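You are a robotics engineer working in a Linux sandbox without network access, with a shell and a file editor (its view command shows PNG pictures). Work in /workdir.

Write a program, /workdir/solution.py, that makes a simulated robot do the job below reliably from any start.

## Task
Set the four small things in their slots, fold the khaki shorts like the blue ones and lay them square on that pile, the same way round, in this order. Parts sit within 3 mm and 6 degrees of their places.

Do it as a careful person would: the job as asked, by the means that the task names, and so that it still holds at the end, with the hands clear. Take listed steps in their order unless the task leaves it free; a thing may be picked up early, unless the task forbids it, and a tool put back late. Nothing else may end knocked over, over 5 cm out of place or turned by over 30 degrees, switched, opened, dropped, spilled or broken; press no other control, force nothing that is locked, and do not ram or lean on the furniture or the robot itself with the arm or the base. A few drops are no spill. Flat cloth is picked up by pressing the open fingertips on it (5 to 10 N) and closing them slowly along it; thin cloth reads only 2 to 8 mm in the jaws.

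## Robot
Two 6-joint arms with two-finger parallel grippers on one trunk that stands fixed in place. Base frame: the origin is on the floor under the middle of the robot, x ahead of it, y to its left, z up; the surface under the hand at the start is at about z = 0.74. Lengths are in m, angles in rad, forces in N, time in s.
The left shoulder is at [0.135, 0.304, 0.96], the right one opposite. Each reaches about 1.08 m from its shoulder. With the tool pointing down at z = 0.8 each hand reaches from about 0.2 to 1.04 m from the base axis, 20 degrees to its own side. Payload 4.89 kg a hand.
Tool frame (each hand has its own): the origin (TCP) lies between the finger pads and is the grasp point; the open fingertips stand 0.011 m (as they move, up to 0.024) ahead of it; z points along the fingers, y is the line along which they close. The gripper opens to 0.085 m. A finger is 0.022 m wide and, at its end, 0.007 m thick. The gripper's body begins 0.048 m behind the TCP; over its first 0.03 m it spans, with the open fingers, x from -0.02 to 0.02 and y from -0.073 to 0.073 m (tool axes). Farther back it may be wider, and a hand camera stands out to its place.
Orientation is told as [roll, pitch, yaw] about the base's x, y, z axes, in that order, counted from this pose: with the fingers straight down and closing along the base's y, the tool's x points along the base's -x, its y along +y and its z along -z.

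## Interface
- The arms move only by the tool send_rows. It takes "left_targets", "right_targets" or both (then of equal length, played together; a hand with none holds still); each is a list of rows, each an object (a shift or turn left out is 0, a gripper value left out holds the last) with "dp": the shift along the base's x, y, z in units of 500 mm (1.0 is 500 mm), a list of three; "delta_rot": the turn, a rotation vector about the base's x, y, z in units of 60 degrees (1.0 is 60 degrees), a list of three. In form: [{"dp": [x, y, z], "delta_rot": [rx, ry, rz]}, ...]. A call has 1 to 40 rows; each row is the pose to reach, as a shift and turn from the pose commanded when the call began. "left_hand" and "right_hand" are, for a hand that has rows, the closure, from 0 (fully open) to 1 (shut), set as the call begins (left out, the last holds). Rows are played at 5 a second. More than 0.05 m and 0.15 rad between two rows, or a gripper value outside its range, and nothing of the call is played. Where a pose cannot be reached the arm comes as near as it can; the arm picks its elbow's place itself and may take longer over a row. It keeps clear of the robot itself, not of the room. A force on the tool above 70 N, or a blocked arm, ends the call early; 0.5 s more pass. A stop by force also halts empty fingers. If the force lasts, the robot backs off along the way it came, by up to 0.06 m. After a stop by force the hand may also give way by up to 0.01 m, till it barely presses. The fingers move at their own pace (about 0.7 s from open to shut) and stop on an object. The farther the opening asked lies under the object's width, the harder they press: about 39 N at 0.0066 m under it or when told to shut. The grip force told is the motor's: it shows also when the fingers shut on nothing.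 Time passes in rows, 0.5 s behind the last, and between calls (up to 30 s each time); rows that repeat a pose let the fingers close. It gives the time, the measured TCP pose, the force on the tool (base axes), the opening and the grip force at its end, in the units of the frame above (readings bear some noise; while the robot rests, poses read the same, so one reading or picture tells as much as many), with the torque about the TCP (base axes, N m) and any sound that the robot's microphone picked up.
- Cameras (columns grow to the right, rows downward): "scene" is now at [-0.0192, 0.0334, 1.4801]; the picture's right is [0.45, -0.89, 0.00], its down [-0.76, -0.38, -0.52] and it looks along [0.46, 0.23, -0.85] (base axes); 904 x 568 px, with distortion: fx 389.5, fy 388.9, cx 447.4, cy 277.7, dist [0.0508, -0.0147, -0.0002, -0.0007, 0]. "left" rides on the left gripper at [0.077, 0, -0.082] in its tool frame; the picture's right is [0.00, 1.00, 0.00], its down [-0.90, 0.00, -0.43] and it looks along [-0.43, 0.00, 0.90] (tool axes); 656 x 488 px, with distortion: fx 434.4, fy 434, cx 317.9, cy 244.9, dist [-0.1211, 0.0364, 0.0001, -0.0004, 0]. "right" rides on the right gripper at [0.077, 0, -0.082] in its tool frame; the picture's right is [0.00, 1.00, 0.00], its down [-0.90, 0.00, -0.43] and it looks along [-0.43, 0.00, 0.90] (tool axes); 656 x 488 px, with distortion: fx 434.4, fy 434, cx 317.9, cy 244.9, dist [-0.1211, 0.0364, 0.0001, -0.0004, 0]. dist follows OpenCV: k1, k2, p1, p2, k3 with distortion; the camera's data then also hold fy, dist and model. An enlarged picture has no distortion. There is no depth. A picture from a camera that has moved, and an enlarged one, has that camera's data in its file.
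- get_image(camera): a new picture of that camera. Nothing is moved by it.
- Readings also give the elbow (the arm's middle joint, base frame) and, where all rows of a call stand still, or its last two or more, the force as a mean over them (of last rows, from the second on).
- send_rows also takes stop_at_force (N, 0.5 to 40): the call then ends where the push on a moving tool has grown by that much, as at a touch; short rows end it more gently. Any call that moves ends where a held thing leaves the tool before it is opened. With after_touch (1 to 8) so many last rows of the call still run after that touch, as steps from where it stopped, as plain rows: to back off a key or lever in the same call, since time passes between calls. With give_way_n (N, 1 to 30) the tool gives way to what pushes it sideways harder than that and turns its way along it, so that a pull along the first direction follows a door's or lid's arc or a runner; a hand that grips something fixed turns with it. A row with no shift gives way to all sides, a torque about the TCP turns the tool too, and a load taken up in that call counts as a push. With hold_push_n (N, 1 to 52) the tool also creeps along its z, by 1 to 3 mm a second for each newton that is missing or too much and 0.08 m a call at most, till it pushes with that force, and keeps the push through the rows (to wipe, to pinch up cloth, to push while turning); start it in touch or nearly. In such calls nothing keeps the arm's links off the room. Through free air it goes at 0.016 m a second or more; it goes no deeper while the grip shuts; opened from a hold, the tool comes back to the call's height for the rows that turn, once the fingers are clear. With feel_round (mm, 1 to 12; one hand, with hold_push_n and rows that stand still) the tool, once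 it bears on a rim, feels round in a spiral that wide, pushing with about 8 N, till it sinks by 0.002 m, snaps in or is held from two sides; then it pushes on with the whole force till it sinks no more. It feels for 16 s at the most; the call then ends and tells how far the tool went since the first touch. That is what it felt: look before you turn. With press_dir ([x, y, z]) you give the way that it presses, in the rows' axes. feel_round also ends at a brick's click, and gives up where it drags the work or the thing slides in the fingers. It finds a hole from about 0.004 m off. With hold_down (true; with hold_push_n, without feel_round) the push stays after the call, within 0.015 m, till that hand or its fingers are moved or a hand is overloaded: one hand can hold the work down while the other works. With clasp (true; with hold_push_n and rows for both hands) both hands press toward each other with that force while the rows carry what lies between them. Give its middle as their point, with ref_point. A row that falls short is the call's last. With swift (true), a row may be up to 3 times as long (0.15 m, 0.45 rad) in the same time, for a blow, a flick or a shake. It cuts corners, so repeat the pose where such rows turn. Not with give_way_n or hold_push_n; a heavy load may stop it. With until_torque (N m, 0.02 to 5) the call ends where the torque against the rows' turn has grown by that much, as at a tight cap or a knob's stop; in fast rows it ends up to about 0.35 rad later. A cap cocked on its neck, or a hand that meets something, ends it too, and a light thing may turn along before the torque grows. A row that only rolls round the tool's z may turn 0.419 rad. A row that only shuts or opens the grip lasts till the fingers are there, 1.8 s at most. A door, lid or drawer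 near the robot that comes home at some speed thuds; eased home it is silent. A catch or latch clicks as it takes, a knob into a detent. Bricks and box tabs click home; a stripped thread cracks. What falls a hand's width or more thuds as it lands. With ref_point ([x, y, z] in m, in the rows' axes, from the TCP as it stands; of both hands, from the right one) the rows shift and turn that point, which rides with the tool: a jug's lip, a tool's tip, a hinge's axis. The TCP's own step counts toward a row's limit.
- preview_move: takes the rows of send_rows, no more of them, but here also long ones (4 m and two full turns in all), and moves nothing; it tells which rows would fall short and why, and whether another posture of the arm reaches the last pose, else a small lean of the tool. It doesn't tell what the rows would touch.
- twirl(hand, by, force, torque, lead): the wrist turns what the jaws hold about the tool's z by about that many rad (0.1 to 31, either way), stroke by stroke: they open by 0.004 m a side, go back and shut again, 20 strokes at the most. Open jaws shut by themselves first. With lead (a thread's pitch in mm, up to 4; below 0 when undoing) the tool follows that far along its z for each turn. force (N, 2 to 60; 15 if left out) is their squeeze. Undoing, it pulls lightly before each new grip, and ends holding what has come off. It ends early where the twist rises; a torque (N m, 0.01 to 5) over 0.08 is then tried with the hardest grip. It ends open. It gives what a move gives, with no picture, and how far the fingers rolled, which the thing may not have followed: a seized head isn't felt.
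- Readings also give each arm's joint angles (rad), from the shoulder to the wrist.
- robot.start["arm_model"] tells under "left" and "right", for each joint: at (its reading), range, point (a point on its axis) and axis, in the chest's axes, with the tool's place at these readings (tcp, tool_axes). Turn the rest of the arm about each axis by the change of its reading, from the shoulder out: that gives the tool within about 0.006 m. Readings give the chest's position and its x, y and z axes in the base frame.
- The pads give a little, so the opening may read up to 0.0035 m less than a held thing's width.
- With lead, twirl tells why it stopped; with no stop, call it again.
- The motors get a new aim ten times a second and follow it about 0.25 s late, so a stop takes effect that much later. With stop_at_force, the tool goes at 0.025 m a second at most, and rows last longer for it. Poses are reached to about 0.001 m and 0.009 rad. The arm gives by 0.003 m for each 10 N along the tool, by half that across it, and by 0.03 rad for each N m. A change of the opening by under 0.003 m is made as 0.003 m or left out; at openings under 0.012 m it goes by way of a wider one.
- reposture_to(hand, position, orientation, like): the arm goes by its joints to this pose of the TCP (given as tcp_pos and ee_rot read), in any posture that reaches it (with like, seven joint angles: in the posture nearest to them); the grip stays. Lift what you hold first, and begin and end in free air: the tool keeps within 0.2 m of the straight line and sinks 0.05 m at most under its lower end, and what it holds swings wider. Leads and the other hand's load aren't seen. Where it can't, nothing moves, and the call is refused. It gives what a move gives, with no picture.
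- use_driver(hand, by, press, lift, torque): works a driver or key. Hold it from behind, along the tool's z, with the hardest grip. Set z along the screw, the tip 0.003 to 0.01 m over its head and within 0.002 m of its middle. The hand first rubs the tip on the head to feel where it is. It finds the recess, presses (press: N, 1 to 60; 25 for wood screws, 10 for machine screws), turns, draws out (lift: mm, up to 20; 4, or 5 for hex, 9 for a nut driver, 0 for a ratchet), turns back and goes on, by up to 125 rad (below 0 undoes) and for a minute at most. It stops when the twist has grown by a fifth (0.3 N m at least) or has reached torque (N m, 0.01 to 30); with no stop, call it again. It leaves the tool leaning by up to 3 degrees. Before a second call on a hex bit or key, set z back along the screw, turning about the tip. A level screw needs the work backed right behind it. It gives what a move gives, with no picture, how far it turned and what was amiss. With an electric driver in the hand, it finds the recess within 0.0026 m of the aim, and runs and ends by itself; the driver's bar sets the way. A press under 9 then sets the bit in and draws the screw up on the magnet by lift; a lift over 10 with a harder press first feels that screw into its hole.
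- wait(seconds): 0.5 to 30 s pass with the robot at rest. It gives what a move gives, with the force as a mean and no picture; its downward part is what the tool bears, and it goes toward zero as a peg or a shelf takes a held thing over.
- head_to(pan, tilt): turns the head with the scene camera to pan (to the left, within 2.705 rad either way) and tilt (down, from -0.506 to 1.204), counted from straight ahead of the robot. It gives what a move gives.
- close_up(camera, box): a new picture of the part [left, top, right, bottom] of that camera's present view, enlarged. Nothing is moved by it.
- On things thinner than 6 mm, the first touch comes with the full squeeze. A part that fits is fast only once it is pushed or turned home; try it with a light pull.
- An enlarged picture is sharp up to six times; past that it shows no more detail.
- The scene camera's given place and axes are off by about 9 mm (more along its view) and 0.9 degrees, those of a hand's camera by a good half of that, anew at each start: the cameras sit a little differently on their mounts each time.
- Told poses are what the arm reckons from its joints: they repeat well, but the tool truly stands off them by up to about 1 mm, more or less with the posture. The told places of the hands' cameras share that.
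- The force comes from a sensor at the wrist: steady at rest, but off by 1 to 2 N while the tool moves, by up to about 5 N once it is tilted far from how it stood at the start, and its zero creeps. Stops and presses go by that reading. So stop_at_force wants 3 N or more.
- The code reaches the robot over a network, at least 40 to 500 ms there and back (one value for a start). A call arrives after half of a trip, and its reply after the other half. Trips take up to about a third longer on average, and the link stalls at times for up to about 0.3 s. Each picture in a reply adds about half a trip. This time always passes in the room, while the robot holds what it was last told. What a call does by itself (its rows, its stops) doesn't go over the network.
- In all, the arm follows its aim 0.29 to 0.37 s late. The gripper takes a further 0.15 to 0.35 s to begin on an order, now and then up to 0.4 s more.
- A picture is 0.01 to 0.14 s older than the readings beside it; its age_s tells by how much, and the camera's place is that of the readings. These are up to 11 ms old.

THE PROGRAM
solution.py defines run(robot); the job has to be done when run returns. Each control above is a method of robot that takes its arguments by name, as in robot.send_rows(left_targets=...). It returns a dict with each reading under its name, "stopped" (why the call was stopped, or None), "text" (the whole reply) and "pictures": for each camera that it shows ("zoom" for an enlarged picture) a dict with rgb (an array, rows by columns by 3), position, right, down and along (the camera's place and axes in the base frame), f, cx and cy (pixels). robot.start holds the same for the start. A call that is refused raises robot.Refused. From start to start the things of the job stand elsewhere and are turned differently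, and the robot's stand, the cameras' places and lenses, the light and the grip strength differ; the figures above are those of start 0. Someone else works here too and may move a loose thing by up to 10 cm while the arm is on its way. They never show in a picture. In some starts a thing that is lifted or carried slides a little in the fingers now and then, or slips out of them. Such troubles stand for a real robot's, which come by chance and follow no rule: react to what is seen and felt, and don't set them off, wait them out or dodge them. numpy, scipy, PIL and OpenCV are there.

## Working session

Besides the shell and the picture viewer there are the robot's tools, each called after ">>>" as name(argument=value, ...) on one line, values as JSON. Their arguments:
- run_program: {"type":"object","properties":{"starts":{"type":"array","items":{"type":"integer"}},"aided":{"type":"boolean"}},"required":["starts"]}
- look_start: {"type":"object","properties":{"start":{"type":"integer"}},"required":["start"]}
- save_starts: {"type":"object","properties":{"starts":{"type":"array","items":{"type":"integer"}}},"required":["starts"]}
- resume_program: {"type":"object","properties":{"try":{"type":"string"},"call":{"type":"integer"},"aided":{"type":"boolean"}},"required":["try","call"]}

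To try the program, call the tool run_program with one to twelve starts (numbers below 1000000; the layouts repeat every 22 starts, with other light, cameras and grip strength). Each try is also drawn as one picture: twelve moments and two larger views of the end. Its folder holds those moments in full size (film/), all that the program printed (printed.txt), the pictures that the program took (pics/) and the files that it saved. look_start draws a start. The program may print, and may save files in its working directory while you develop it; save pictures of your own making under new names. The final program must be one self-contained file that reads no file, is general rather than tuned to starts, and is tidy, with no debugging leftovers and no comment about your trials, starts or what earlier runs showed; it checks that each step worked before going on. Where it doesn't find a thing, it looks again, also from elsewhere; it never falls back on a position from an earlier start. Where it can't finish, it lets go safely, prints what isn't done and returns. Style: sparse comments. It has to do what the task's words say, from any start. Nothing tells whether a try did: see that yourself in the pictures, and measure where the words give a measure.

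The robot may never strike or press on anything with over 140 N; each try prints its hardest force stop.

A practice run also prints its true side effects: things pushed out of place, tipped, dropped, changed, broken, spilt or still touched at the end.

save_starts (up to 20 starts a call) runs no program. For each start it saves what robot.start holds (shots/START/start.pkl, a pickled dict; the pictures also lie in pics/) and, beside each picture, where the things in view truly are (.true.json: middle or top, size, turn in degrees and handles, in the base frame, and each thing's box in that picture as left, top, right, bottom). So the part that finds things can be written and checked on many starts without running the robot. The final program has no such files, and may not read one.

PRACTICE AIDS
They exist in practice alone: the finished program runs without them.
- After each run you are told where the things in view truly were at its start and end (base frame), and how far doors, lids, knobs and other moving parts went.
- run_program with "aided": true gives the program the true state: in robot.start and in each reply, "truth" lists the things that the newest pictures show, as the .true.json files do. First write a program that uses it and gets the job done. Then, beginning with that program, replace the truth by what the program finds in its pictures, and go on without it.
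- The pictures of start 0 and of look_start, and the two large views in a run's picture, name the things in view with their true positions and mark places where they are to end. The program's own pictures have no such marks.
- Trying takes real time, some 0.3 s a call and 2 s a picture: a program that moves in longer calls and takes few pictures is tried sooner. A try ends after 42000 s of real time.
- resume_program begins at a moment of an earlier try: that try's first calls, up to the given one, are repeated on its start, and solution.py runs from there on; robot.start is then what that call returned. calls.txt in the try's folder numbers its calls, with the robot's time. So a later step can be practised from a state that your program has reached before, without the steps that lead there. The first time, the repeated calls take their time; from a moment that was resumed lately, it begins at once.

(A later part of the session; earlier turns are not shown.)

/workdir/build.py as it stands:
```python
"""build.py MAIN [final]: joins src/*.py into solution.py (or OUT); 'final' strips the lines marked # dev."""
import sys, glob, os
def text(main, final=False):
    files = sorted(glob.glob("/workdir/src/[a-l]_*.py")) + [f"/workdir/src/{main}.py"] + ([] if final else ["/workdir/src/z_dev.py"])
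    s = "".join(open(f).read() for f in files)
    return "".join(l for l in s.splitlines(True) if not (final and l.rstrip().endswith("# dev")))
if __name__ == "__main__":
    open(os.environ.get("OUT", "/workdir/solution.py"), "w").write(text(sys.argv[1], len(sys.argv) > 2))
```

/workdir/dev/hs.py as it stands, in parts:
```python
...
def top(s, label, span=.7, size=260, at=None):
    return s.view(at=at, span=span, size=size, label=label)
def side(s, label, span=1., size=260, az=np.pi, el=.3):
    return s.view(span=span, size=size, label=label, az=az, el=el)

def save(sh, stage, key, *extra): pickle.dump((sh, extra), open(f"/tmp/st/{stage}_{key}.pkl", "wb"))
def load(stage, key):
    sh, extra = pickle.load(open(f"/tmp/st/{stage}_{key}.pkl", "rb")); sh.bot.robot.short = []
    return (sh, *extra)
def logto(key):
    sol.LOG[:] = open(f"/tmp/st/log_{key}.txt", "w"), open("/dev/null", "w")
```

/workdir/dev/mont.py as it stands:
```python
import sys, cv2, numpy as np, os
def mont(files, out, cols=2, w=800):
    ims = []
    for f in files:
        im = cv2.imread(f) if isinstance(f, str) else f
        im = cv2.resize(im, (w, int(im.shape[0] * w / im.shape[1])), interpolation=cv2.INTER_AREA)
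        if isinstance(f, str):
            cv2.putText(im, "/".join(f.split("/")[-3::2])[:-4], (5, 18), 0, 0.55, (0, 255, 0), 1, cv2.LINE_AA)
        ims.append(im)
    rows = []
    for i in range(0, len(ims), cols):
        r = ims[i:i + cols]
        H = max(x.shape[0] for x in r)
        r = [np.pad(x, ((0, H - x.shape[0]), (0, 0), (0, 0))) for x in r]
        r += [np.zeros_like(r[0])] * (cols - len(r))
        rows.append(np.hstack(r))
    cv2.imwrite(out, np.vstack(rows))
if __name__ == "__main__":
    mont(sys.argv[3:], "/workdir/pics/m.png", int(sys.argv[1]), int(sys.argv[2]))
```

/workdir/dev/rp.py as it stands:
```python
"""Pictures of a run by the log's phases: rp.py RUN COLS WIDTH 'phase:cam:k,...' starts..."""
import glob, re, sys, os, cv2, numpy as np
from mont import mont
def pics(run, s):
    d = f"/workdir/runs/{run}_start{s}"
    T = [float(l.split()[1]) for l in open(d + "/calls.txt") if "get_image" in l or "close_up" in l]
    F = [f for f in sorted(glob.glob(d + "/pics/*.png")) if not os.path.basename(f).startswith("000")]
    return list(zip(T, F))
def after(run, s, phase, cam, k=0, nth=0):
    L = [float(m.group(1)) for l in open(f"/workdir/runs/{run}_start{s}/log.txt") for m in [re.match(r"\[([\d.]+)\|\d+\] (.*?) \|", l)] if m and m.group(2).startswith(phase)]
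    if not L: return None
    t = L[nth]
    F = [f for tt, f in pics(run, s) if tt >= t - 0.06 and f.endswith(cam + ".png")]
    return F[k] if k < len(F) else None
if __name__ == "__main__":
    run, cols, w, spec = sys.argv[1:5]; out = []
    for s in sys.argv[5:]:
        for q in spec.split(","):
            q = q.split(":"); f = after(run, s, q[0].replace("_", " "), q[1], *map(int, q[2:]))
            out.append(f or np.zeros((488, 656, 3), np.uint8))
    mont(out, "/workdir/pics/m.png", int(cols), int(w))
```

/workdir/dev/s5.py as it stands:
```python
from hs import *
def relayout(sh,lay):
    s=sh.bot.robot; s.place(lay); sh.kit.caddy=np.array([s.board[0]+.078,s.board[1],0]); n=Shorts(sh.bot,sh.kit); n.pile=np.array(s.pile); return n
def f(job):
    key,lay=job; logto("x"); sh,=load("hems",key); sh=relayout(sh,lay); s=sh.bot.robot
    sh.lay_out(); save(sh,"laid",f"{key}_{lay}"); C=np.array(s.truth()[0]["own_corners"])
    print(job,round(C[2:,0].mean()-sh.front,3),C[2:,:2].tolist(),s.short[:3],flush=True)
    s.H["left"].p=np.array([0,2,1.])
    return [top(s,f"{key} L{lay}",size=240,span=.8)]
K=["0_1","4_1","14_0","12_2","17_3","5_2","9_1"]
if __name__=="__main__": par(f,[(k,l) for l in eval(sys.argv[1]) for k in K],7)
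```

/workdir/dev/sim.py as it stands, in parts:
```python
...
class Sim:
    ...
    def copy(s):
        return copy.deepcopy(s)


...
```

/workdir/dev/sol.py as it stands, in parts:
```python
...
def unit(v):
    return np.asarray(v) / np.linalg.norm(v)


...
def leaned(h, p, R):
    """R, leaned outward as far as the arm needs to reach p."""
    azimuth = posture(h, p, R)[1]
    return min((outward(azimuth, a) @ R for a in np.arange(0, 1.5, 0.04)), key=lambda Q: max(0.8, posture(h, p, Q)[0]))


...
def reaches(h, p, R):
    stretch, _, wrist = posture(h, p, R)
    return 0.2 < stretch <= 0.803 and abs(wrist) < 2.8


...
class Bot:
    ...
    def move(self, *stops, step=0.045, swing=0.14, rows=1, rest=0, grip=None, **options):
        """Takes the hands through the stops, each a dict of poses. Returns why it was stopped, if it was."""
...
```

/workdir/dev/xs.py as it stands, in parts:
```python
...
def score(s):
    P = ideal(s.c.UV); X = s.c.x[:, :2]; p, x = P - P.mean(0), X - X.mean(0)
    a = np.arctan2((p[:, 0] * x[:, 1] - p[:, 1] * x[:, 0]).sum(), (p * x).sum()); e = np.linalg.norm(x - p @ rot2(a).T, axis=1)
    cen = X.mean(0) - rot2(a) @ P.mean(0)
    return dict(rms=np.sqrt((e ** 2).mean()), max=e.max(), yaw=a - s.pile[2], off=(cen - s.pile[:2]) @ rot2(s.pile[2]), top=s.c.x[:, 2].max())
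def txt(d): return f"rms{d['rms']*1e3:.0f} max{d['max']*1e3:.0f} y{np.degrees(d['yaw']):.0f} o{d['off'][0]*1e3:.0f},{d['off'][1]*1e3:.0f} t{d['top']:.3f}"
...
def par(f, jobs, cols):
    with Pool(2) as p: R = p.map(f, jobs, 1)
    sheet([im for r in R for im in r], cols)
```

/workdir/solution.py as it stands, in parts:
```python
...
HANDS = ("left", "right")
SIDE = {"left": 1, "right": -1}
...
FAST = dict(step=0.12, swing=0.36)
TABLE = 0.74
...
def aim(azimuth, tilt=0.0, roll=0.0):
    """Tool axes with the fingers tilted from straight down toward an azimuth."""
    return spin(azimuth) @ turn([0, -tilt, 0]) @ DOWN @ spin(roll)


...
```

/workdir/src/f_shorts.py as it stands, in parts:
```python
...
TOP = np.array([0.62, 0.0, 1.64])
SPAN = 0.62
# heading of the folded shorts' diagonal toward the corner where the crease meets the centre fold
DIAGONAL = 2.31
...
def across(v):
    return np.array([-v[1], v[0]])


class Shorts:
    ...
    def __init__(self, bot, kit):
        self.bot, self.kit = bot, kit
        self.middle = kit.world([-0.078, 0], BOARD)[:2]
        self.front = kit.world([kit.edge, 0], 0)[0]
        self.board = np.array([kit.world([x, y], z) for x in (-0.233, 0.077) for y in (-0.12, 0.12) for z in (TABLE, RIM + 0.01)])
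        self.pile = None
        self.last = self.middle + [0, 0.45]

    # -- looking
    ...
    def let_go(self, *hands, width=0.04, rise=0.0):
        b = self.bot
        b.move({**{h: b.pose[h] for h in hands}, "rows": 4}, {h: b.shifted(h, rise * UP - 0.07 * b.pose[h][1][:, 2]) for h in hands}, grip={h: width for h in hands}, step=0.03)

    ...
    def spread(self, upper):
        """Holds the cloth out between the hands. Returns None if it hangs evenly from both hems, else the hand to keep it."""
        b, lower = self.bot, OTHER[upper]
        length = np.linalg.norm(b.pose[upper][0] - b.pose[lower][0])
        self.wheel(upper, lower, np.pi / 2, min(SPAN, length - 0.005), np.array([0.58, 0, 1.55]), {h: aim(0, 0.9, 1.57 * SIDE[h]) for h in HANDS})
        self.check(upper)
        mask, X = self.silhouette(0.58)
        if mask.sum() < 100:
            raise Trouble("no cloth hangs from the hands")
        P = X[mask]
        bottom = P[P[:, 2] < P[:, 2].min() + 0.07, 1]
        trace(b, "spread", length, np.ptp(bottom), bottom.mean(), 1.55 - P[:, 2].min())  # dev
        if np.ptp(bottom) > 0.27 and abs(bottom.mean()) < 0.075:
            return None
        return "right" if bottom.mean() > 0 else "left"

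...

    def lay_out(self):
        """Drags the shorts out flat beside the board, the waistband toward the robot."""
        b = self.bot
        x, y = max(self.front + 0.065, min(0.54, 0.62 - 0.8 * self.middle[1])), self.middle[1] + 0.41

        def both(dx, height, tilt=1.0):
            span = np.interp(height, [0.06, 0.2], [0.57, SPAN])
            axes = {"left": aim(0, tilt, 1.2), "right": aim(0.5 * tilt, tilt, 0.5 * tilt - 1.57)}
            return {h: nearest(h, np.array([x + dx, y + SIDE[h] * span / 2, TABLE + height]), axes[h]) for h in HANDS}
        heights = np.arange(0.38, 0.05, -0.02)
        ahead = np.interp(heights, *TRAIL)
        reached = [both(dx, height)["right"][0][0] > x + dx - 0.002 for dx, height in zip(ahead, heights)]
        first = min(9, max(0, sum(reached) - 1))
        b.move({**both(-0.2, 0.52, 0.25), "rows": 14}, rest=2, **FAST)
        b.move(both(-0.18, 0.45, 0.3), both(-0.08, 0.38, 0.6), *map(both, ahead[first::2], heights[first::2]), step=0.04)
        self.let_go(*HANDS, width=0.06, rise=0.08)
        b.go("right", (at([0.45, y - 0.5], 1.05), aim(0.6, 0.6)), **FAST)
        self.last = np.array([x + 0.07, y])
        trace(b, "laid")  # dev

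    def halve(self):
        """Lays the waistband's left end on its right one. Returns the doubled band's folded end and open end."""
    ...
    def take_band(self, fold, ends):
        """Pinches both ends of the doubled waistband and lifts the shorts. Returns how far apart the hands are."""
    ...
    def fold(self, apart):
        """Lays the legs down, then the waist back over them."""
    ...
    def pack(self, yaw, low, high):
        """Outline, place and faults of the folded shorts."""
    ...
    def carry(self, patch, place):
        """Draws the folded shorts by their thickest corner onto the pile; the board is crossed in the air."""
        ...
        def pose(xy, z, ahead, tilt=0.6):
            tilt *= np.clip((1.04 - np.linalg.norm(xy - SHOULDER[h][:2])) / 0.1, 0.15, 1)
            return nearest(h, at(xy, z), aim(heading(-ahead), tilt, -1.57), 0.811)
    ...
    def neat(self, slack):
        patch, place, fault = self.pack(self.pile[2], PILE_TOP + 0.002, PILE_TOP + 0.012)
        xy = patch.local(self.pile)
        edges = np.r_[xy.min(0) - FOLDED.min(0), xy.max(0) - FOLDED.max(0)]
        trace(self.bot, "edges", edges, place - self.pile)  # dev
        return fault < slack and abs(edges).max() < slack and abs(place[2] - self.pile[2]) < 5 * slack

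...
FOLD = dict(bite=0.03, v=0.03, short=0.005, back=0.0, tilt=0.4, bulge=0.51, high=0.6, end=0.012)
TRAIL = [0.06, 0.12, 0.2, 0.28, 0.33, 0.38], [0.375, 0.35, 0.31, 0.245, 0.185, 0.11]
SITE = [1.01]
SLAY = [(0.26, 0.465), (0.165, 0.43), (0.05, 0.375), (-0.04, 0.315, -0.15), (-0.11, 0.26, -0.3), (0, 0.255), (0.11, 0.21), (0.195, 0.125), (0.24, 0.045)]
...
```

```bash
cd /workdir && python3 - <<'EOF'
p='src/f_shorts.py'; s=open(p).read()
old=s[s.index("    def lay_out(self):"):s.index("        self.let_go(*HANDS, width=0.06, rise=0.08)")]
new='''    def lay_out(self):
        """Drags the shorts out flat beside the board, the waistband toward the robot."""
        b = self.bot
        x, y = max(self.front + 0.07, min(0.54, 0.62 - 0.8 * self.middle[1])), self.middle[1] + 0.41
        start = max(x - 0.19, self.front + 0.015)

        def both(height):
            lying = self.drop - height
            tilt = np.interp(lying, [0, 0.17], [0.25, 1.0])
            axes = {"left": aim(0, tilt, 1.2), "right": aim(0.5 * tilt, tilt, 0.5 * tilt - 1.57)}
            poses = {}
            for h in HANDS:
                p = np.array([np.interp(lying, [0, 0.17, 0.24, 0.38], [start, x + 0.225, x + 0.31, x + 0.37]), y + SIDE[h] * np.interp(height, [0.06, 0.2], [0.57, SPAN]) / 2, TABLE + height])
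                while not reaches(h, p, leaned(h, p, axes[h])):
                    p[0] -= 0.008
                poses[h] = p, leaned(h, p, axes[h])
            return poses
        b.move({**both(self.drop + 0.06), "rows": 14}, rest=3, **FAST)
        b.move(*map(both, np.linspace(self.drop, 0.06, 12)), step=0.04)
'''
s=s.replace(old,new)
s=s.replace("TRAIL = [0.06, 0.12, 0.2, 0.28, 0.33, 0.38], [0.375, 0.35, 0.31, 0.245, 0.185, 0.11]\n","")
s=s.replace('''        if np.ptp(bottom) > 0.27 and abs(bottom.mean()) < 0.075:
''','''        if np.ptp(bottom) > 0.27 and abs(bottom.mean()) < 0.075:
            self.drop = np.clip(1.55 - P[P[:, 2] < P[:, 2].min() + 0.07, 2].mean() + 0.03, 0.41, 0.46)
''')
s=s.replace("        self.pile = None\n","        self.pile = None\n        self.drop = 0.435\n")
open(p,'w').write(s)
EOF
cd dev; time python3 s5.py "(7,5,12,14)"
```

```text
('4_1', 7) 0.324 [[0.582, 0.323], [0.569, 0.634]] []
('0_1', 7) 0.354 [[0.623, 0.696], [0.586, 0.341]] []
('14_0', 7) 0.316 [[0.565, 0.675], [0.568, 0.305]] []
('12_2', 7) 0.338 [[0.596, 0.687], [0.583, 0.314]] []
('17_3', 7) 0.288 [[0.534, 0.651], [0.543, 0.298]] []
('5_2', 7) 0.332 [[0.585, 0.672], [0.58, 0.301]] []
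('9_1', 7) 0.338 [[0.556, 0.381], [0.622, 0.731]] []
('0_1', 5) 0.131 [[0.702, 0.68], [0.661, 0.363]] []
('4_1', 5) 0.129 [[0.702, 0.321], [0.658, 0.611]] []
('14_0', 5) 0.1 [[0.647, 0.647], [0.654, 0.333]] []
('12_2', 5) 0.134 [[0.689, 0.685], [0.681, 0.317]] []
('17_3', 5) 0.068 [[0.614, 0.643], [0.623, 0.302]] []
('5_2', 5) 0.112 [[0.662, 0.649], [0.663, 0.308]] []
('9_1', 5) 0.135 [[0.664, 0.386], [0.708, 0.714]] []
('0_1', 12) 0.132 [[0.801, 0.673], [0.765, 0.363]] []
('4_1', 12) 0.131 [[0.808, 0.32], [0.756, 0.613]] []
('14_0', 12) 0.097 [[0.748, 0.646], [0.748, 0.327]] []
('12_2', 12) 0.134 [[0.793, 0.684], [0.776, 0.319]] []
('17_3', 12) 0.066 [[0.713, 0.643], [0.721, 0.302]] []
('5_2', 12) 0.095 [[0.749, 0.629], [0.742, 0.322]] []
('9_1', 12) 0.13 [[0.758, 0.389], [0.803, 0.714]] []
('0_1', 14) 0.194 [[0.515, 0.843], [0.475, 0.498]] []
('4_1', 14) 0.174 [[0.487, 0.473], [0.463, 0.771]] []
('14_0', 14) 0.159 [[0.457, 0.81], [0.462, 0.459]] []
('12_2', 14) 0.195 [[0.504, 0.838], [0.488, 0.466]] []
('17_3', 14) 0.134 [[0.43, 0.802], [0.439, 0.448]] []
('9_1', 14) 0.182 [[0.452, 0.539], [0.514, 0.873]] []
('5_2', 14) 0.182 [[0.483, 0.82], [0.482, 0.448]] []
real	2m32.459s
user	4m59.539s
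sys	0m0.227s
```

View /workdir/pics/m.png

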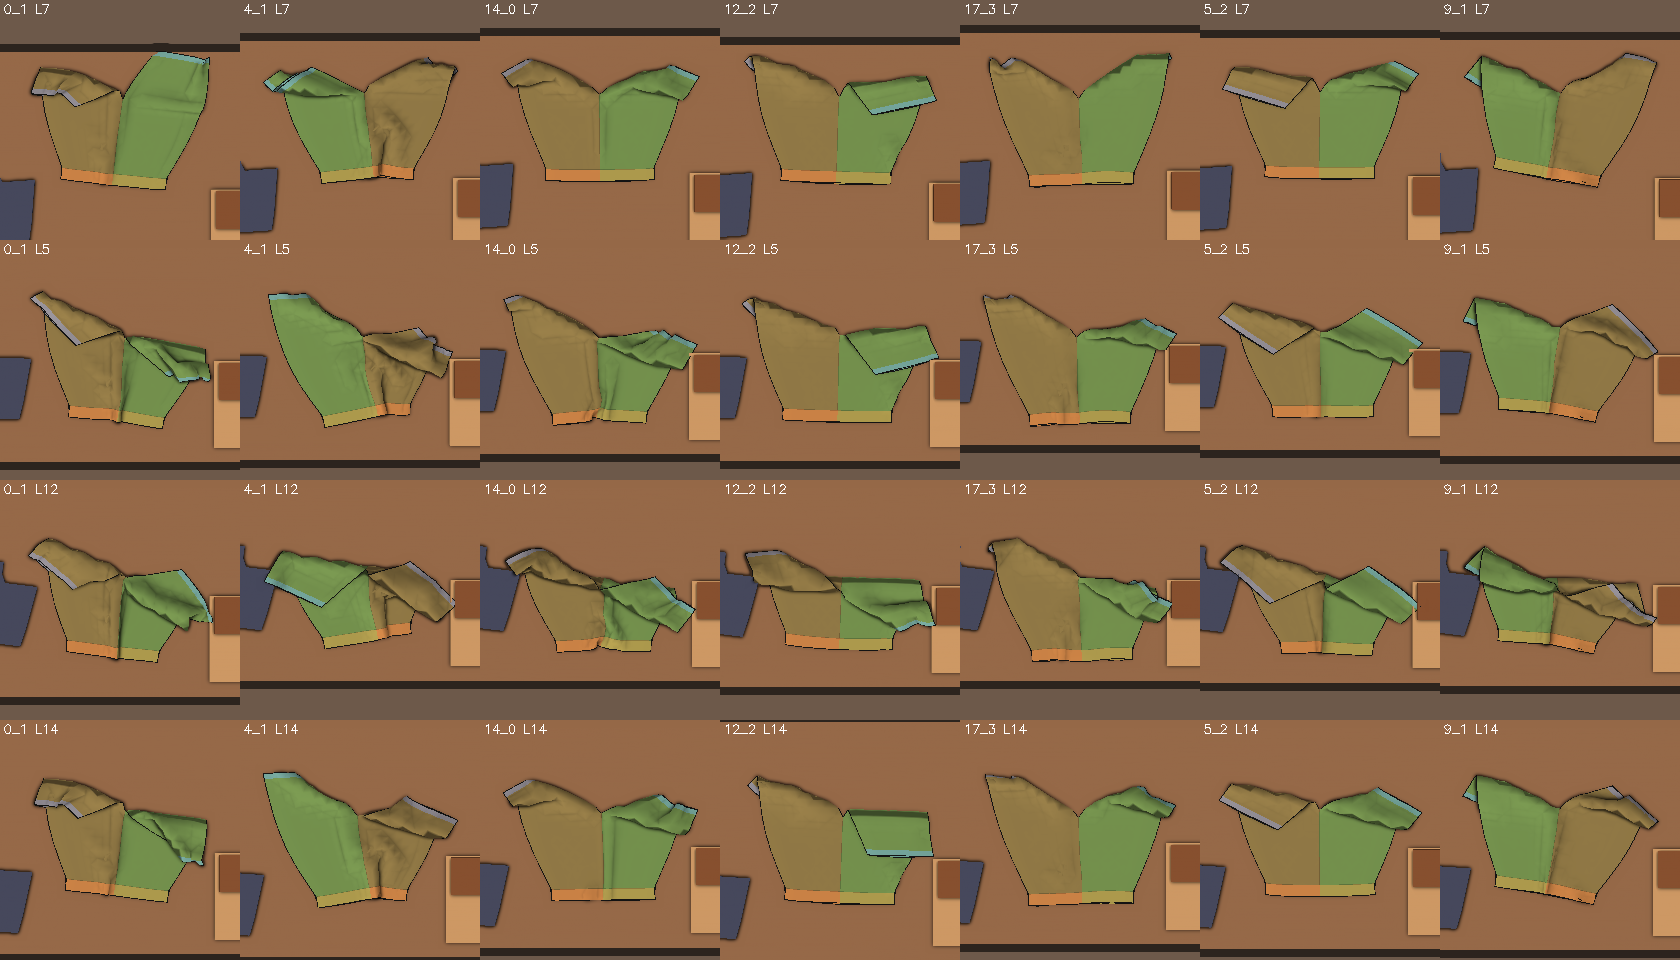

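```bash
cd /workdir && python3 - <<'EOF'
p='src/f_shorts.py'; s=open(p).read()
s=s.replace("np.interp(height, [0.06, 0.2], [0.57, SPAN]) / 2","(span - np.interp(height, [0.06, 0.2], [0.04, 0])) / 2")
s=s.replace('''        start = max(x - 0.19, self.front + 0.015)
''','''        start, span = max(x - 0.19, self.front + 0.015), b.pose["left"][0][1] - b.pose["right"][0][1]
''')
s=s.replace("min(SPAN, length - 0.005)","min(0.62, length - 0.025)")
s=s.replace("SPAN = 0.62\n","")
open(p,'w').write(s)
EOF
cd dev; sed -i 's/sh.lay_out(); save(sh,"laid",f"{key}_{lay}")/sh.bot.move({h:sh.bot.shifted(h,[0,-.01*SIDE[h],0]) for h in HANDS}); sh.lay_out(); save(sh,"laid",f"{key}_{lay}")/' s5.py; python3 s5.py "(7,5,12,14)" > /dev/null; cp ../pics/m.png ../pics/m1.png
cat > s6.py <<'EOF'
from hs import *
def f(job):
    key,var=job; logto(key); sh,=load("laid",key); s=sh.bot.robot; F=dict(sol.FOLD); sol.FOLD.update(var); m=s.c.marks
    X=lambda k:s.c.x[m[k],:2].copy(); a,z=sorted(("W0","W1"),key=lambda k:-X(k)[1]); A,Z=X(a),X(z); u=unit(Z-A); B=np.c_[u,across(u)]
    try: e=sh.halve(); r="ok"; save(sh,"half",key,e)
    except Trouble as t: r=str(t)[14:26]
    sol.FOLD.update(F); mm=lambda v:np.round(v@B*1000).astype(int).tolist()
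    print(job,r,"len",round(np.linalg.norm(Z-A),3),"top-bot",mm(X(a)-X(z)),"bot moved",mm(X(z)-Z),s.short[:2],flush=True)
    s.H["left"].p=np.array([0,2,1.])
    return [top(s,f"{key} {r}",size=220,span=.4,at=[*(A+3*Z)/4+[.1,0],.75])]
if __name__=="__main__":
    K=sys.argv[1].split(","); par(f,[(k,v) for v in eval(sys.argv[2]) for k in K],len(K))
EOF
time python3 s6.py 0_1_7,14_0_7,17_3_7,5_2_14,12_2_5,14_0_12,17_3_12,9_1_12 "[{},dict(bite=.022,tilt=.8),dict(bulge=.3,high=.7)]"
```

```text
('14_0_7', {}) ok len 0.372 top-bot [-22, 46] bot moved [-20, -8] []
('0_1_7', {}) ok len 0.366 top-bot [-19, 42] bot moved [-14, -6] []
('17_3_7', {}) ok len 0.355 top-bot [-7, 16] bot moved [-6, 0] []
('5_2_14', {}) ok len 0.373 top-bot [-1, 20] bot moved [-20, -8] []
('12_2_5', {}) ok len 0.373 top-bot [9, 7] bot moved [-17, -5] []
('14_0_12', {}) ok len 0.371 top-bot [-17, 13] bot moved [-17, -1] []
('17_3_12', {}) ok len 0.357 top-bot [8, 22] bot moved [-2, -1] []
('9_1_12', {}) ok len 0.354 top-bot [-48, 37] bot moved [2, -2] []
('14_0_7', {'bite': 0.022, 'tilt': 0.8}) isn't folded len 0.372 top-bot [7, 21] bot moved [-17, -6] []
('0_1_7', {'bite': 0.022, 'tilt': 0.8}) ok len 0.366 top-bot [-8, 16] bot moved [-12, -4] []
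('17_3_7', {'bite': 0.022, 'tilt': 0.8}) ok len 0.355 top-bot [-13, 16] bot moved [-2, 1] []
('5_2_14', {'bite': 0.022, 'tilt': 0.8}) ok len 0.373 top-bot [19, 17] bot moved [-19, -8] []
('12_2_5', {'bite': 0.022, 'tilt': 0.8}) ok len 0.373 top-bot [5, 5] bot moved [-15, -3] []
('14_0_12', {'bite': 0.022, 'tilt': 0.8}) ok len 0.371 top-bot [-33, 6] bot moved [-12, -1] []
('9_1_12', {'bite': 0.022, 'tilt': 0.8}) ok len 0.354 top-bot [-9, 16] bot moved [1, -2] []
('17_3_12', {'bite': 0.022, 'tilt': 0.8}) ok len 0.357 top-bot [14, 59] bot moved [-2, -1] []
('0_1_7', {'bulge': 0.3, 'high': 0.7}) isn't folded len 0.366 top-bot [0, 30] bot moved [-14, -6] []
('14_0_7', {'bulge': 0.3, 'high': 0.7}) isn't folded len 0.372 top-bot [1, 35] bot moved [-20, -8] []
('5_2_14', {'bulge': 0.3, 'high': 0.7}) ok len 0.373 top-bot [1, 12] bot moved [-19, -8] []
('17_3_7', {'bulge': 0.3, 'high': 0.7}) ok len 0.355 top-bot [4, 22] bot moved [-5, 1] []
('12_2_5', {'bulge': 0.3, 'high': 0.7}) ok len 0.373 top-bot [11, 6] bot moved [-17, -5] []
('14_0_12', {'bulge': 0.3, 'high': 0.7}) ok len 0.371 top-bot [-31, 38] bot moved [-16, 0] []
('17_3_12', {'bulge': 0.3, 'high': 0.7}) isn't folded len 0.357 top-bot [2, 23] bot moved [-1, -1] []
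('9_1_12', {'bulge': 0.3, 'high': 0.7}) ok len 0.354 top-bot [-42, 41] bot moved [-1, -2] []
real	1m47.749s
user	3m28.251s
sys	0m0.703s
```

View /workdir/pics/m.png

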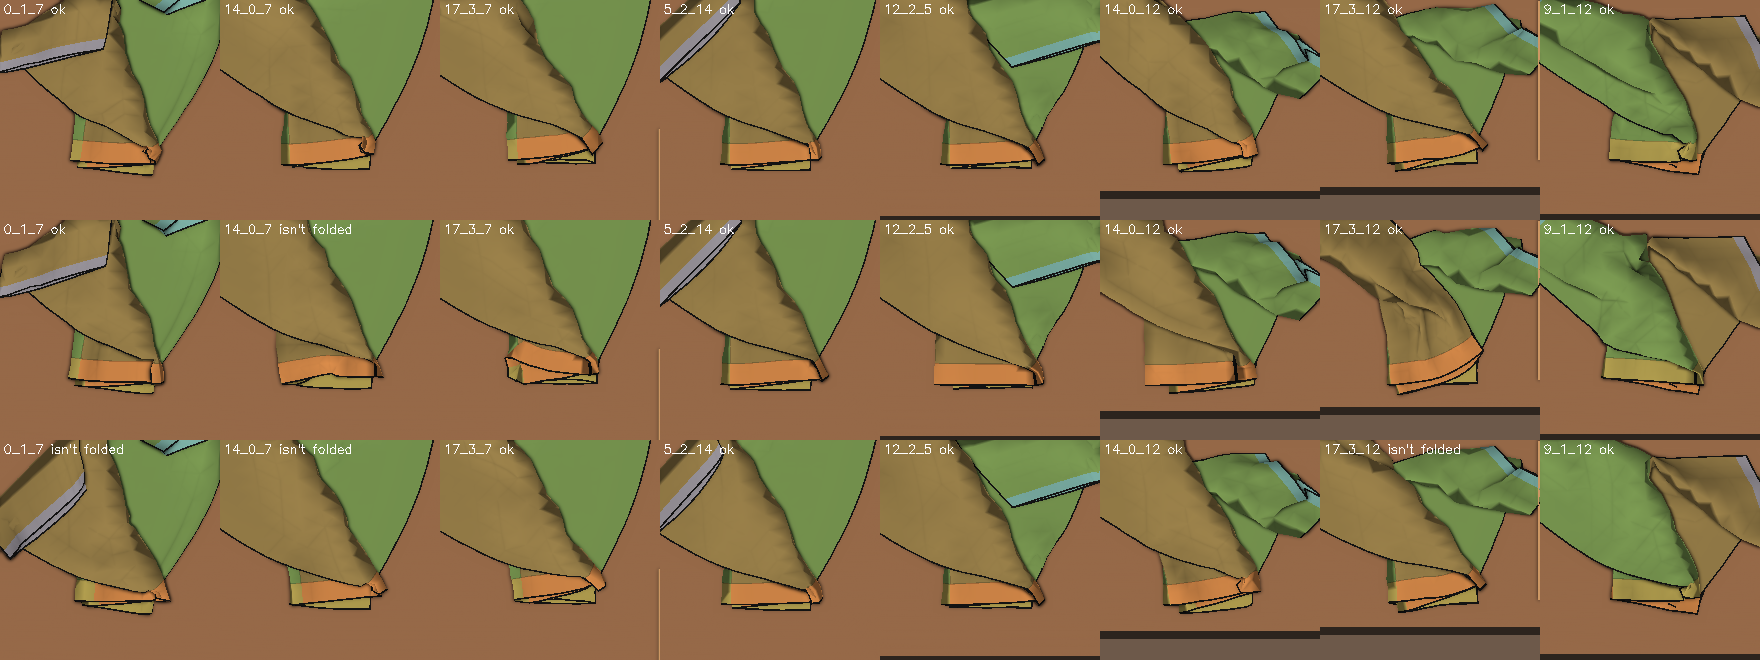

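```bash
cd /workdir && sed -i 's/^FOLD = .*/FOLD = dict(bite=0.025, v=0.03, short=0.012, back=-0.004, tilt=0.6, bulge=0.51, high=0.6, end=0.012)/' src/f_shorts.py && cd dev && cat > s2.py <<'EOF'
from hs import *
def f(key):
    logto(key); sh,=load("laid",key); s=sh.bot.robot; ims=[]; t0=s.t
    ot=sol.trace
    def tr(b,*a):
        ot(b,*a); P={h:s.H[h].p for h in HANDS}
        if a[0] in ("doubled","pack"):
            s.H["left"].p=np.array([0,2,1.]); ims.append(top(s,f"{key} "+(txt(score(s))[:14] if a[0] in ("pack",) else ""),size=240,span=.6 if a[0] in("laid","doubled") else .5)); s.H["left"].p=P["left"]
        if a[0] in ("hanging","pack up","drawn","over site"): ims.append(side(s,f"{a[0]} {s.t-t0:.0f}",size=240,span=.7,az=-2.9))
    sol.trace=tr
    try:
        e=sh.halve(); save(sh,"half",key,e)
        a=sh.take_band(*e); save(sh,"band",key,a)
        yaw=sh.fold(a); save(sh,"fold",key,yaw)
        patch,place,fault=sh.pack(yaw,TABLE+.004,TABLE+.014)
        sh.carry(patch,place); r=f"{fault:.3f} {sh.neat(.02)} {txt(score(s))}"
    except Trouble as e: r=str(e)
    except Exception: r=traceback.format_exc()
    sol.trace=ot
    print(key,r,round(s.t-t0),len(s.short),s.short[:2],flush=True)
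    return (ims[:7]+[np.zeros((240,240,3),np.uint8)]*7)[:7]
if __name__=="__main__": par(f,sys.argv[1:],7)
EOF
time python3 s2.py 0_1_7 14_0_7 17_3_7 5_2_14 12_2_5 14_0_12 17_3_12 9_1_12
```

```text
0_1_7 0.038 False rms34 max79 y-1 o17,3 t0.821 69 0 []
14_0_7 0.057 False rms37 max156 y-11 o16,2 t0.825 70 0 []
17_3_7 0.065 False rms47 max189 y-12 o11,-5 t0.814 70 0 []
5_2_14 0.063 False rms83 max175 y4 o36,-6 t0.828 78 0 []
12_2_5 0.077 False rms141 max290 y-0 o11,-32 t0.827 80 2 [(179.9, 'left', [0.734, 1.039, 0.973], 0.003), (179.9, 'left', [0.748, 1.014, 0.996], 0.001)]
14_0_12 0.026 False rms41 max86 y-7 o-6,9 t0.827 80 0 []
17_3_12 0.042 False rms63 max168 y-12 o-2,9 t0.827 80 0 []
9_1_12 0.036 False rms116 max276 y26 o12,29 t0.833 79 0 []
real	3m44.047s
user	7m12.611s
sys	0m0.565s
```

View /workdir/pics/m.png

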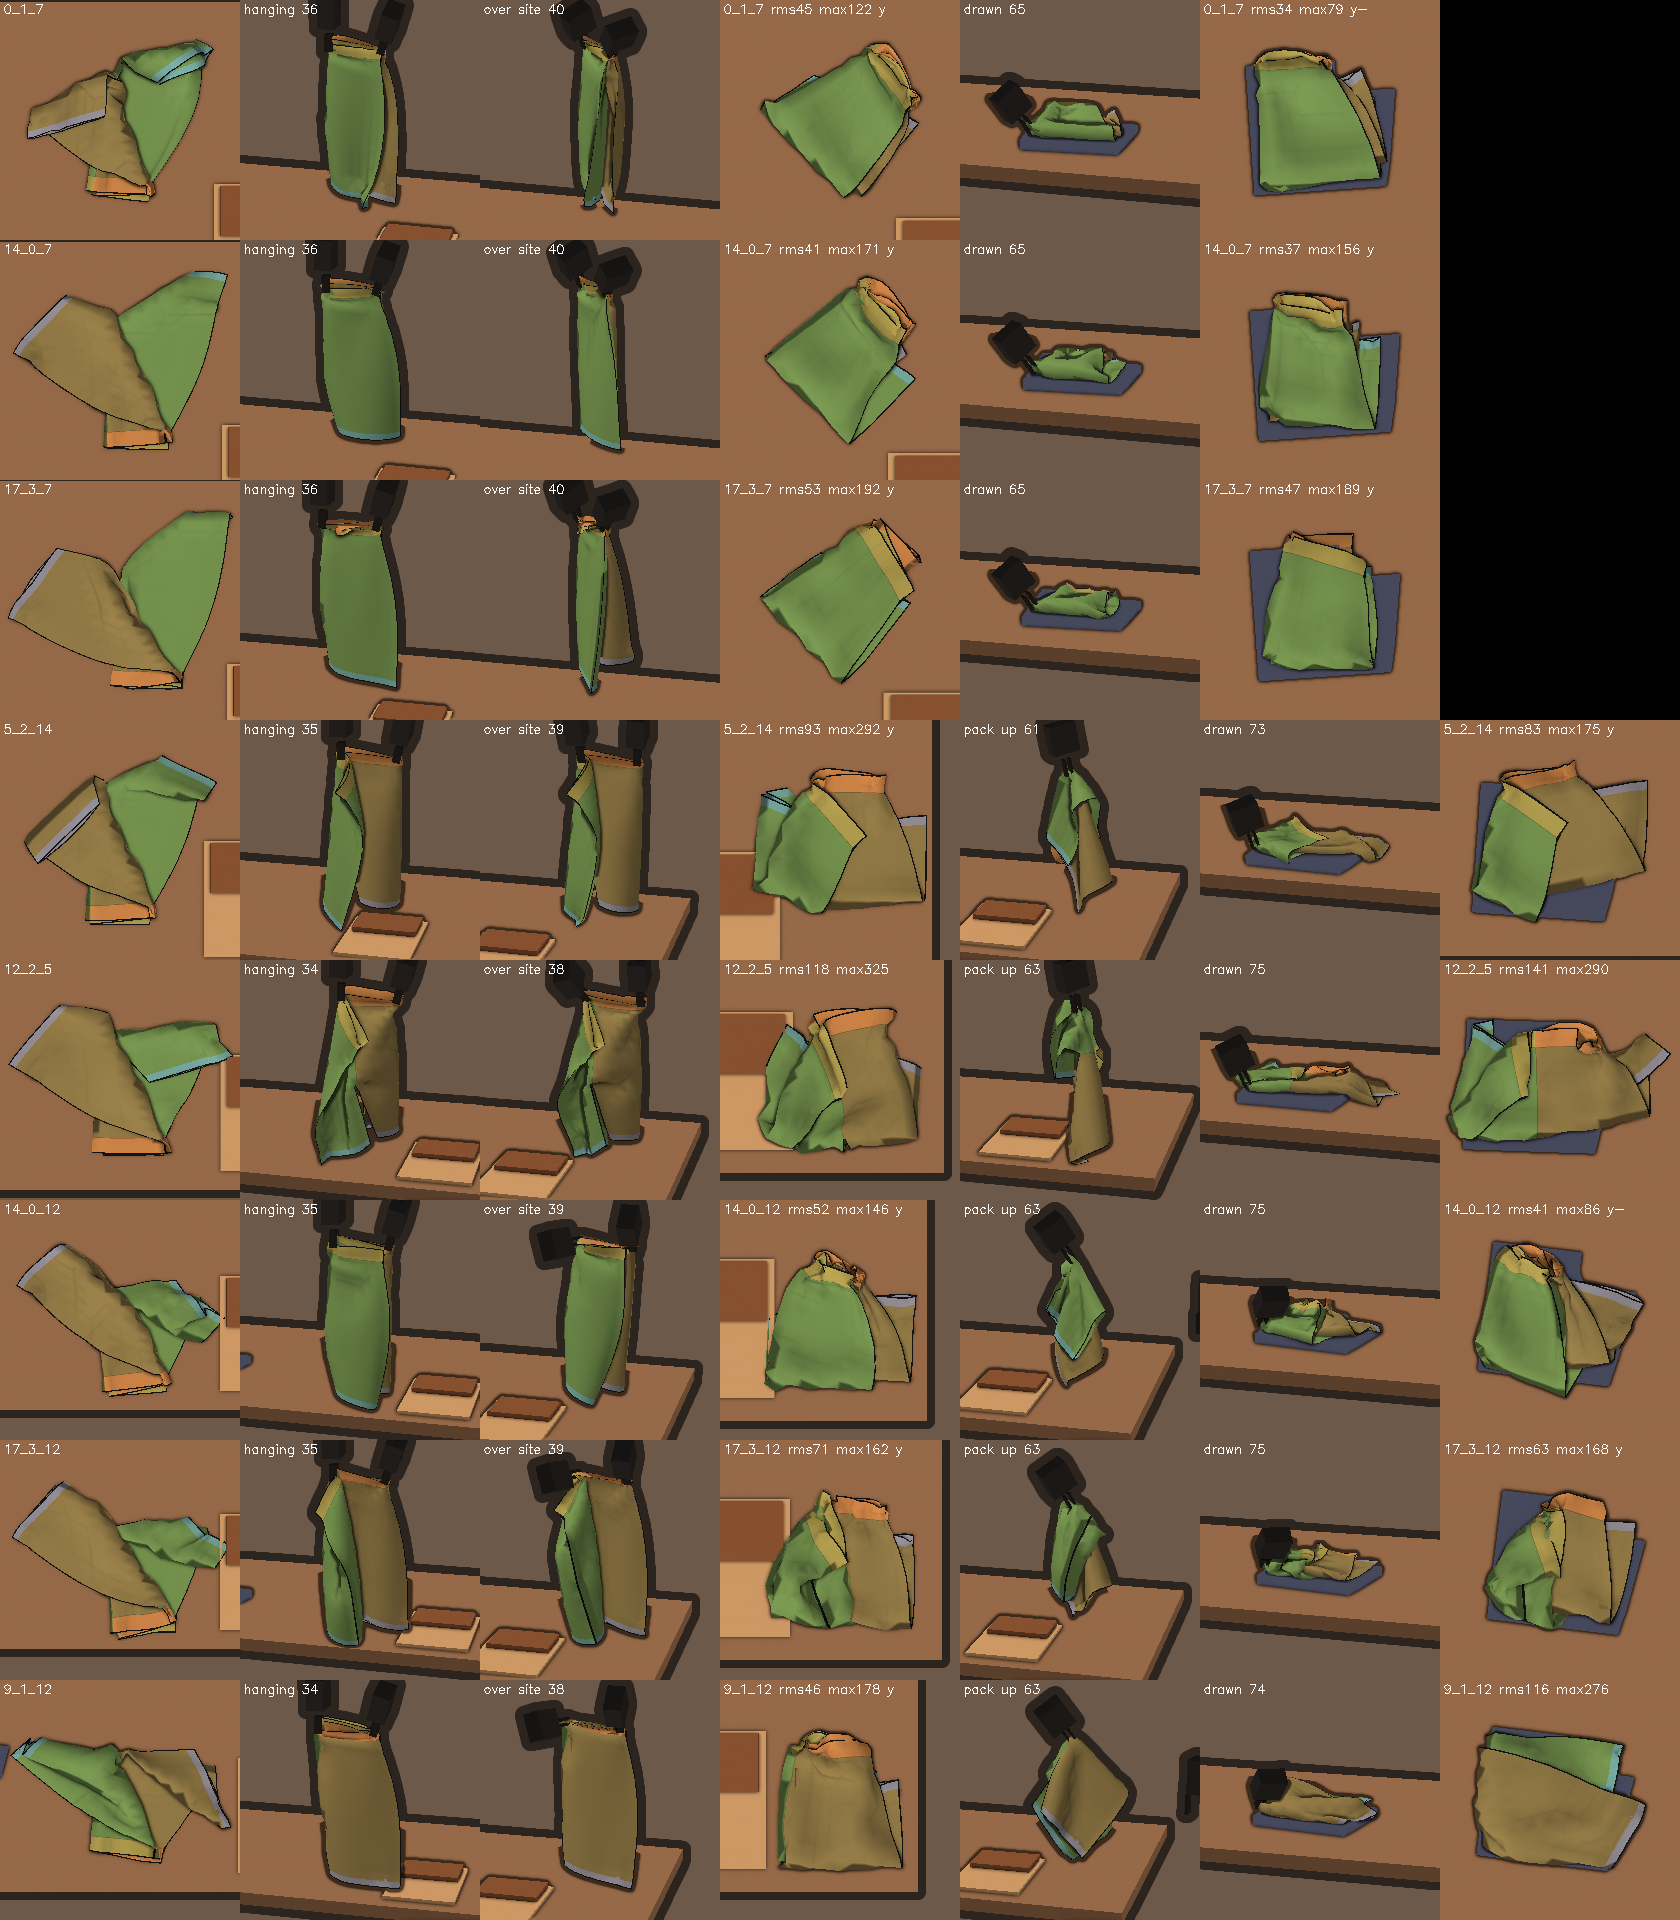

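```bash
cd /workdir && python3 - <<'EOF'
import re,ast,numpy as np
np.set_printoptions(precision=3,suppress=True,linewidth=200)
r2=lambda a:np.array([[np.cos(a),-np.sin(a)],[np.sin(a),np.cos(a)]])
for s,yaw in ((110,-.785),(17,0)):
    L=open(f"runs/009_start{s}/log.txt").read().split("\n")
    for k,y in (("hang |",0),("over site",yaw),("legs",yaw),("pack [",yaw),("end",0)):
        i=[i for i,l in enumerate(L) if f"] {k}" in l][0]
        P=np.array([ast.literal_eval(x) for x in re.findall(r"[LR] (\[[^\]]+\])",L[i])]); t=ast.literal_eval(L[i+1][L[i+1].index("{"):])
        o=P[0] if k[0] in "hol" else np.array([.71,.405,.74] if s==110 else [.5,-.055,.74]) if k[0]=="p" else np.array([.44,.884,.772] if s==110 else [.572,.93,.772])
        T=lambda X:np.c_[((np.atleast_2d(X)-o)[:,:2])@r2(y),(np.atleast_2d(X)-o)[:,2]].round(3).tolist()
        print(s,k,"R",T(P[1]),"own",T(t["own_corners"]),"neck",T(t["neck"]),"\n    corners",T(t["corners"]),{a:t[a] for a in t if a not in("own_corners","corners","neck","centre")})
EOF
cd dev; python3 - <<'EOF'
from rp import *
out=[]
for s in (110,17):
    for ph,cam in (("hang","scene"),("over site","scene"),("legs","scene")):
        im=cv2.imread(after("009",s,ph,cam,0,-1)); out.append(im[0:500,250:750].copy())
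    out.append(cv2.imread(after("009",s,"pack","left",0,0))); out.append(cv2.imread(after("009",s,"end","left",0)))
out=[cv2.resize(o,(int(o.shape[1]*380/o.shape[0]),380)) for o in out]
cv2.imwrite("/workdir/pics/m.png",np.vstack([np.hstack(out[:5]),np.hstack(out[5:])]))
EOF
```

```text
110 hang | R [[-0.001, -0.133, -0.005]] own [[0.047, -0.218, -0.509], [0.003, 0.001, -0.425], [0.006, -0.161, 0.005], [-0.021, -0.152, -0.036]] neck [[-0.015, 0.01, -0.014]] 
    corners [[-0.063, -0.075, -0.466], [0.028, -0.229, -0.353], [0.09, -0.115, -0.432], [0.0, 0.017, -0.031]] {'top_z': 1.273, 'lies_open': 0.09}
110 over site R [[0.006, -0.136, -0.001]] own [[0.042, -0.214, -0.506], [0.047, -0.004, -0.428], [0.015, -0.157, 0.005], [-0.018, -0.146, -0.03]] neck [[-0.01, 0.016, -0.015]] 
    corners [[0.027, -0.225, -0.35], [0.047, -0.203, -0.5], [0.012, 0.025, -0.023], [-0.054, -0.054, -0.462]] {'top_z': 1.256, 'lies_open': 0.09}
110 legs R [[0.006, -0.136, 0.003]] own [[0.334, -0.258, -0.251], [0.279, -0.008, -0.251], [0.02, -0.154, 0.012], [-0.029, -0.163, -0.018]] neck [[-0.02, 0.007, -0.01]] 
    corners [[-0.023, -0.171, -0.027], [0.334, -0.258, -0.251], [0.274, 0.002, -0.257], [-0.013, 0.014, -0.008]] {'top_z': 1.011, 'lies_open': 0.33}
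110 pack [ R [[0.527, -1.108, 0.361]] own [[0.228, -0.282, 0.007], [0.17, -0.021, 0.002], [0.297, -0.146, 0.008], [0.262, -0.171, 0.037]] neck [[0.257, 0.004, 0.021]] 
    corners [[0.023, -0.285, 0.011], [0.228, -0.282, 0.007], [0.259, 0.013, 0.015], [0.004, -0.031, 0.024]] {'top_z': 0.784, 'lies_open': 0.29}
110 end R [[-0.14, -1.635, 0.329]] own [[0.074, -0.146, 0.01], [0.044, 0.126, 0.003], [0.146, -0.006, 0.006], [0.109, -0.01, 0.038]] neck [[0.118, 0.162, 0.019]] 
    corners [[-0.137, 0.127, 0.02], [-0.13, -0.113, 0.013], [0.074, -0.146, 0.01], [0.12, 0.169, 0.011]] {'top_z': 0.814, 'lies_open': 0.3}
17 hang | R [[0.0, -0.138, -0.001]] own [[0.087, -0.201, -0.512], [0.102, -0.117, -0.502], [0.021, -0.162, -0.025], [-0.007, -0.162, -0.031]] neck [[-0.01, 0.013, -0.008]] 
    corners [[-0.015, 0.009, -0.166], [0.029, -0.207, -0.202], [0.099, -0.197, -0.507], [0.069, 0.008, -0.437]] {'top_z': 1.264, 'lies_open': 0.08}
17 over site R [[0.002, -0.135, 0.003]] own [[0.017, -0.234, -0.508], [0.068, -0.175, -0.505], [0.015, -0.167, -0.02], [-0.019, -0.155, -0.025]] neck [[-0.005, 0.01, -0.014]] 
    corners [[-0.002, -0.237, -0.351], [0.03, -0.237, -0.504], [0.097, 0.006, -0.457], [-0.005, 0.01, -0.014]] {'top_z': 1.25, 'lies_open': 0.08}
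17 legs R [[0.001, -0.135, 0.001]] own [[0.329, -0.243, -0.257], [0.359, -0.192, -0.249], [0.012, -0.162, -0.02], [-0.029, -0.156, -0.034]] neck [[-0.011, 0.012, -0.005]] 
    corners [[-0.012, 0.017, -0.028], [-0.024, -0.161, -0.029], [0.327, -0.257, -0.251], [0.307, 0.055, -0.256]] {'top_z': 0.998, 'lies_open': 0.4}
17 pack [ R [[-0.2, -0.697, 0.362]] own [[0.218, -0.264, 0.004], [0.249, -0.214, 0.012], [0.247, -0.178, 0.009], [0.238, -0.165, 0.043]] neck [[0.267, -0.002, 0.022]] 
    corners [[0.002, -0.246, 0.016], [0.217, -0.278, 0.01], [0.27, 0.001, 0.013], [0.011, 0.007, 0.012]] {'top_z': 0.785, 'lies_open': 0.3}
17 end R [[-0.271, -1.683, 0.33]] own [[0.082, -0.155, -0.004], [0.106, -0.084, 0.013], [0.094, -0.036, 0.012], [0.089, -0.014, 0.043]] neck [[0.097, 0.144, 0.016]] 
    corners [[-0.129, 0.139, 0.01], [-0.133, -0.109, 0.007], [0.079, -0.169, 0.001], [0.097, 0.144, 0.016]] {'top_z': 0.828, 'lies_open': 0.28}
```

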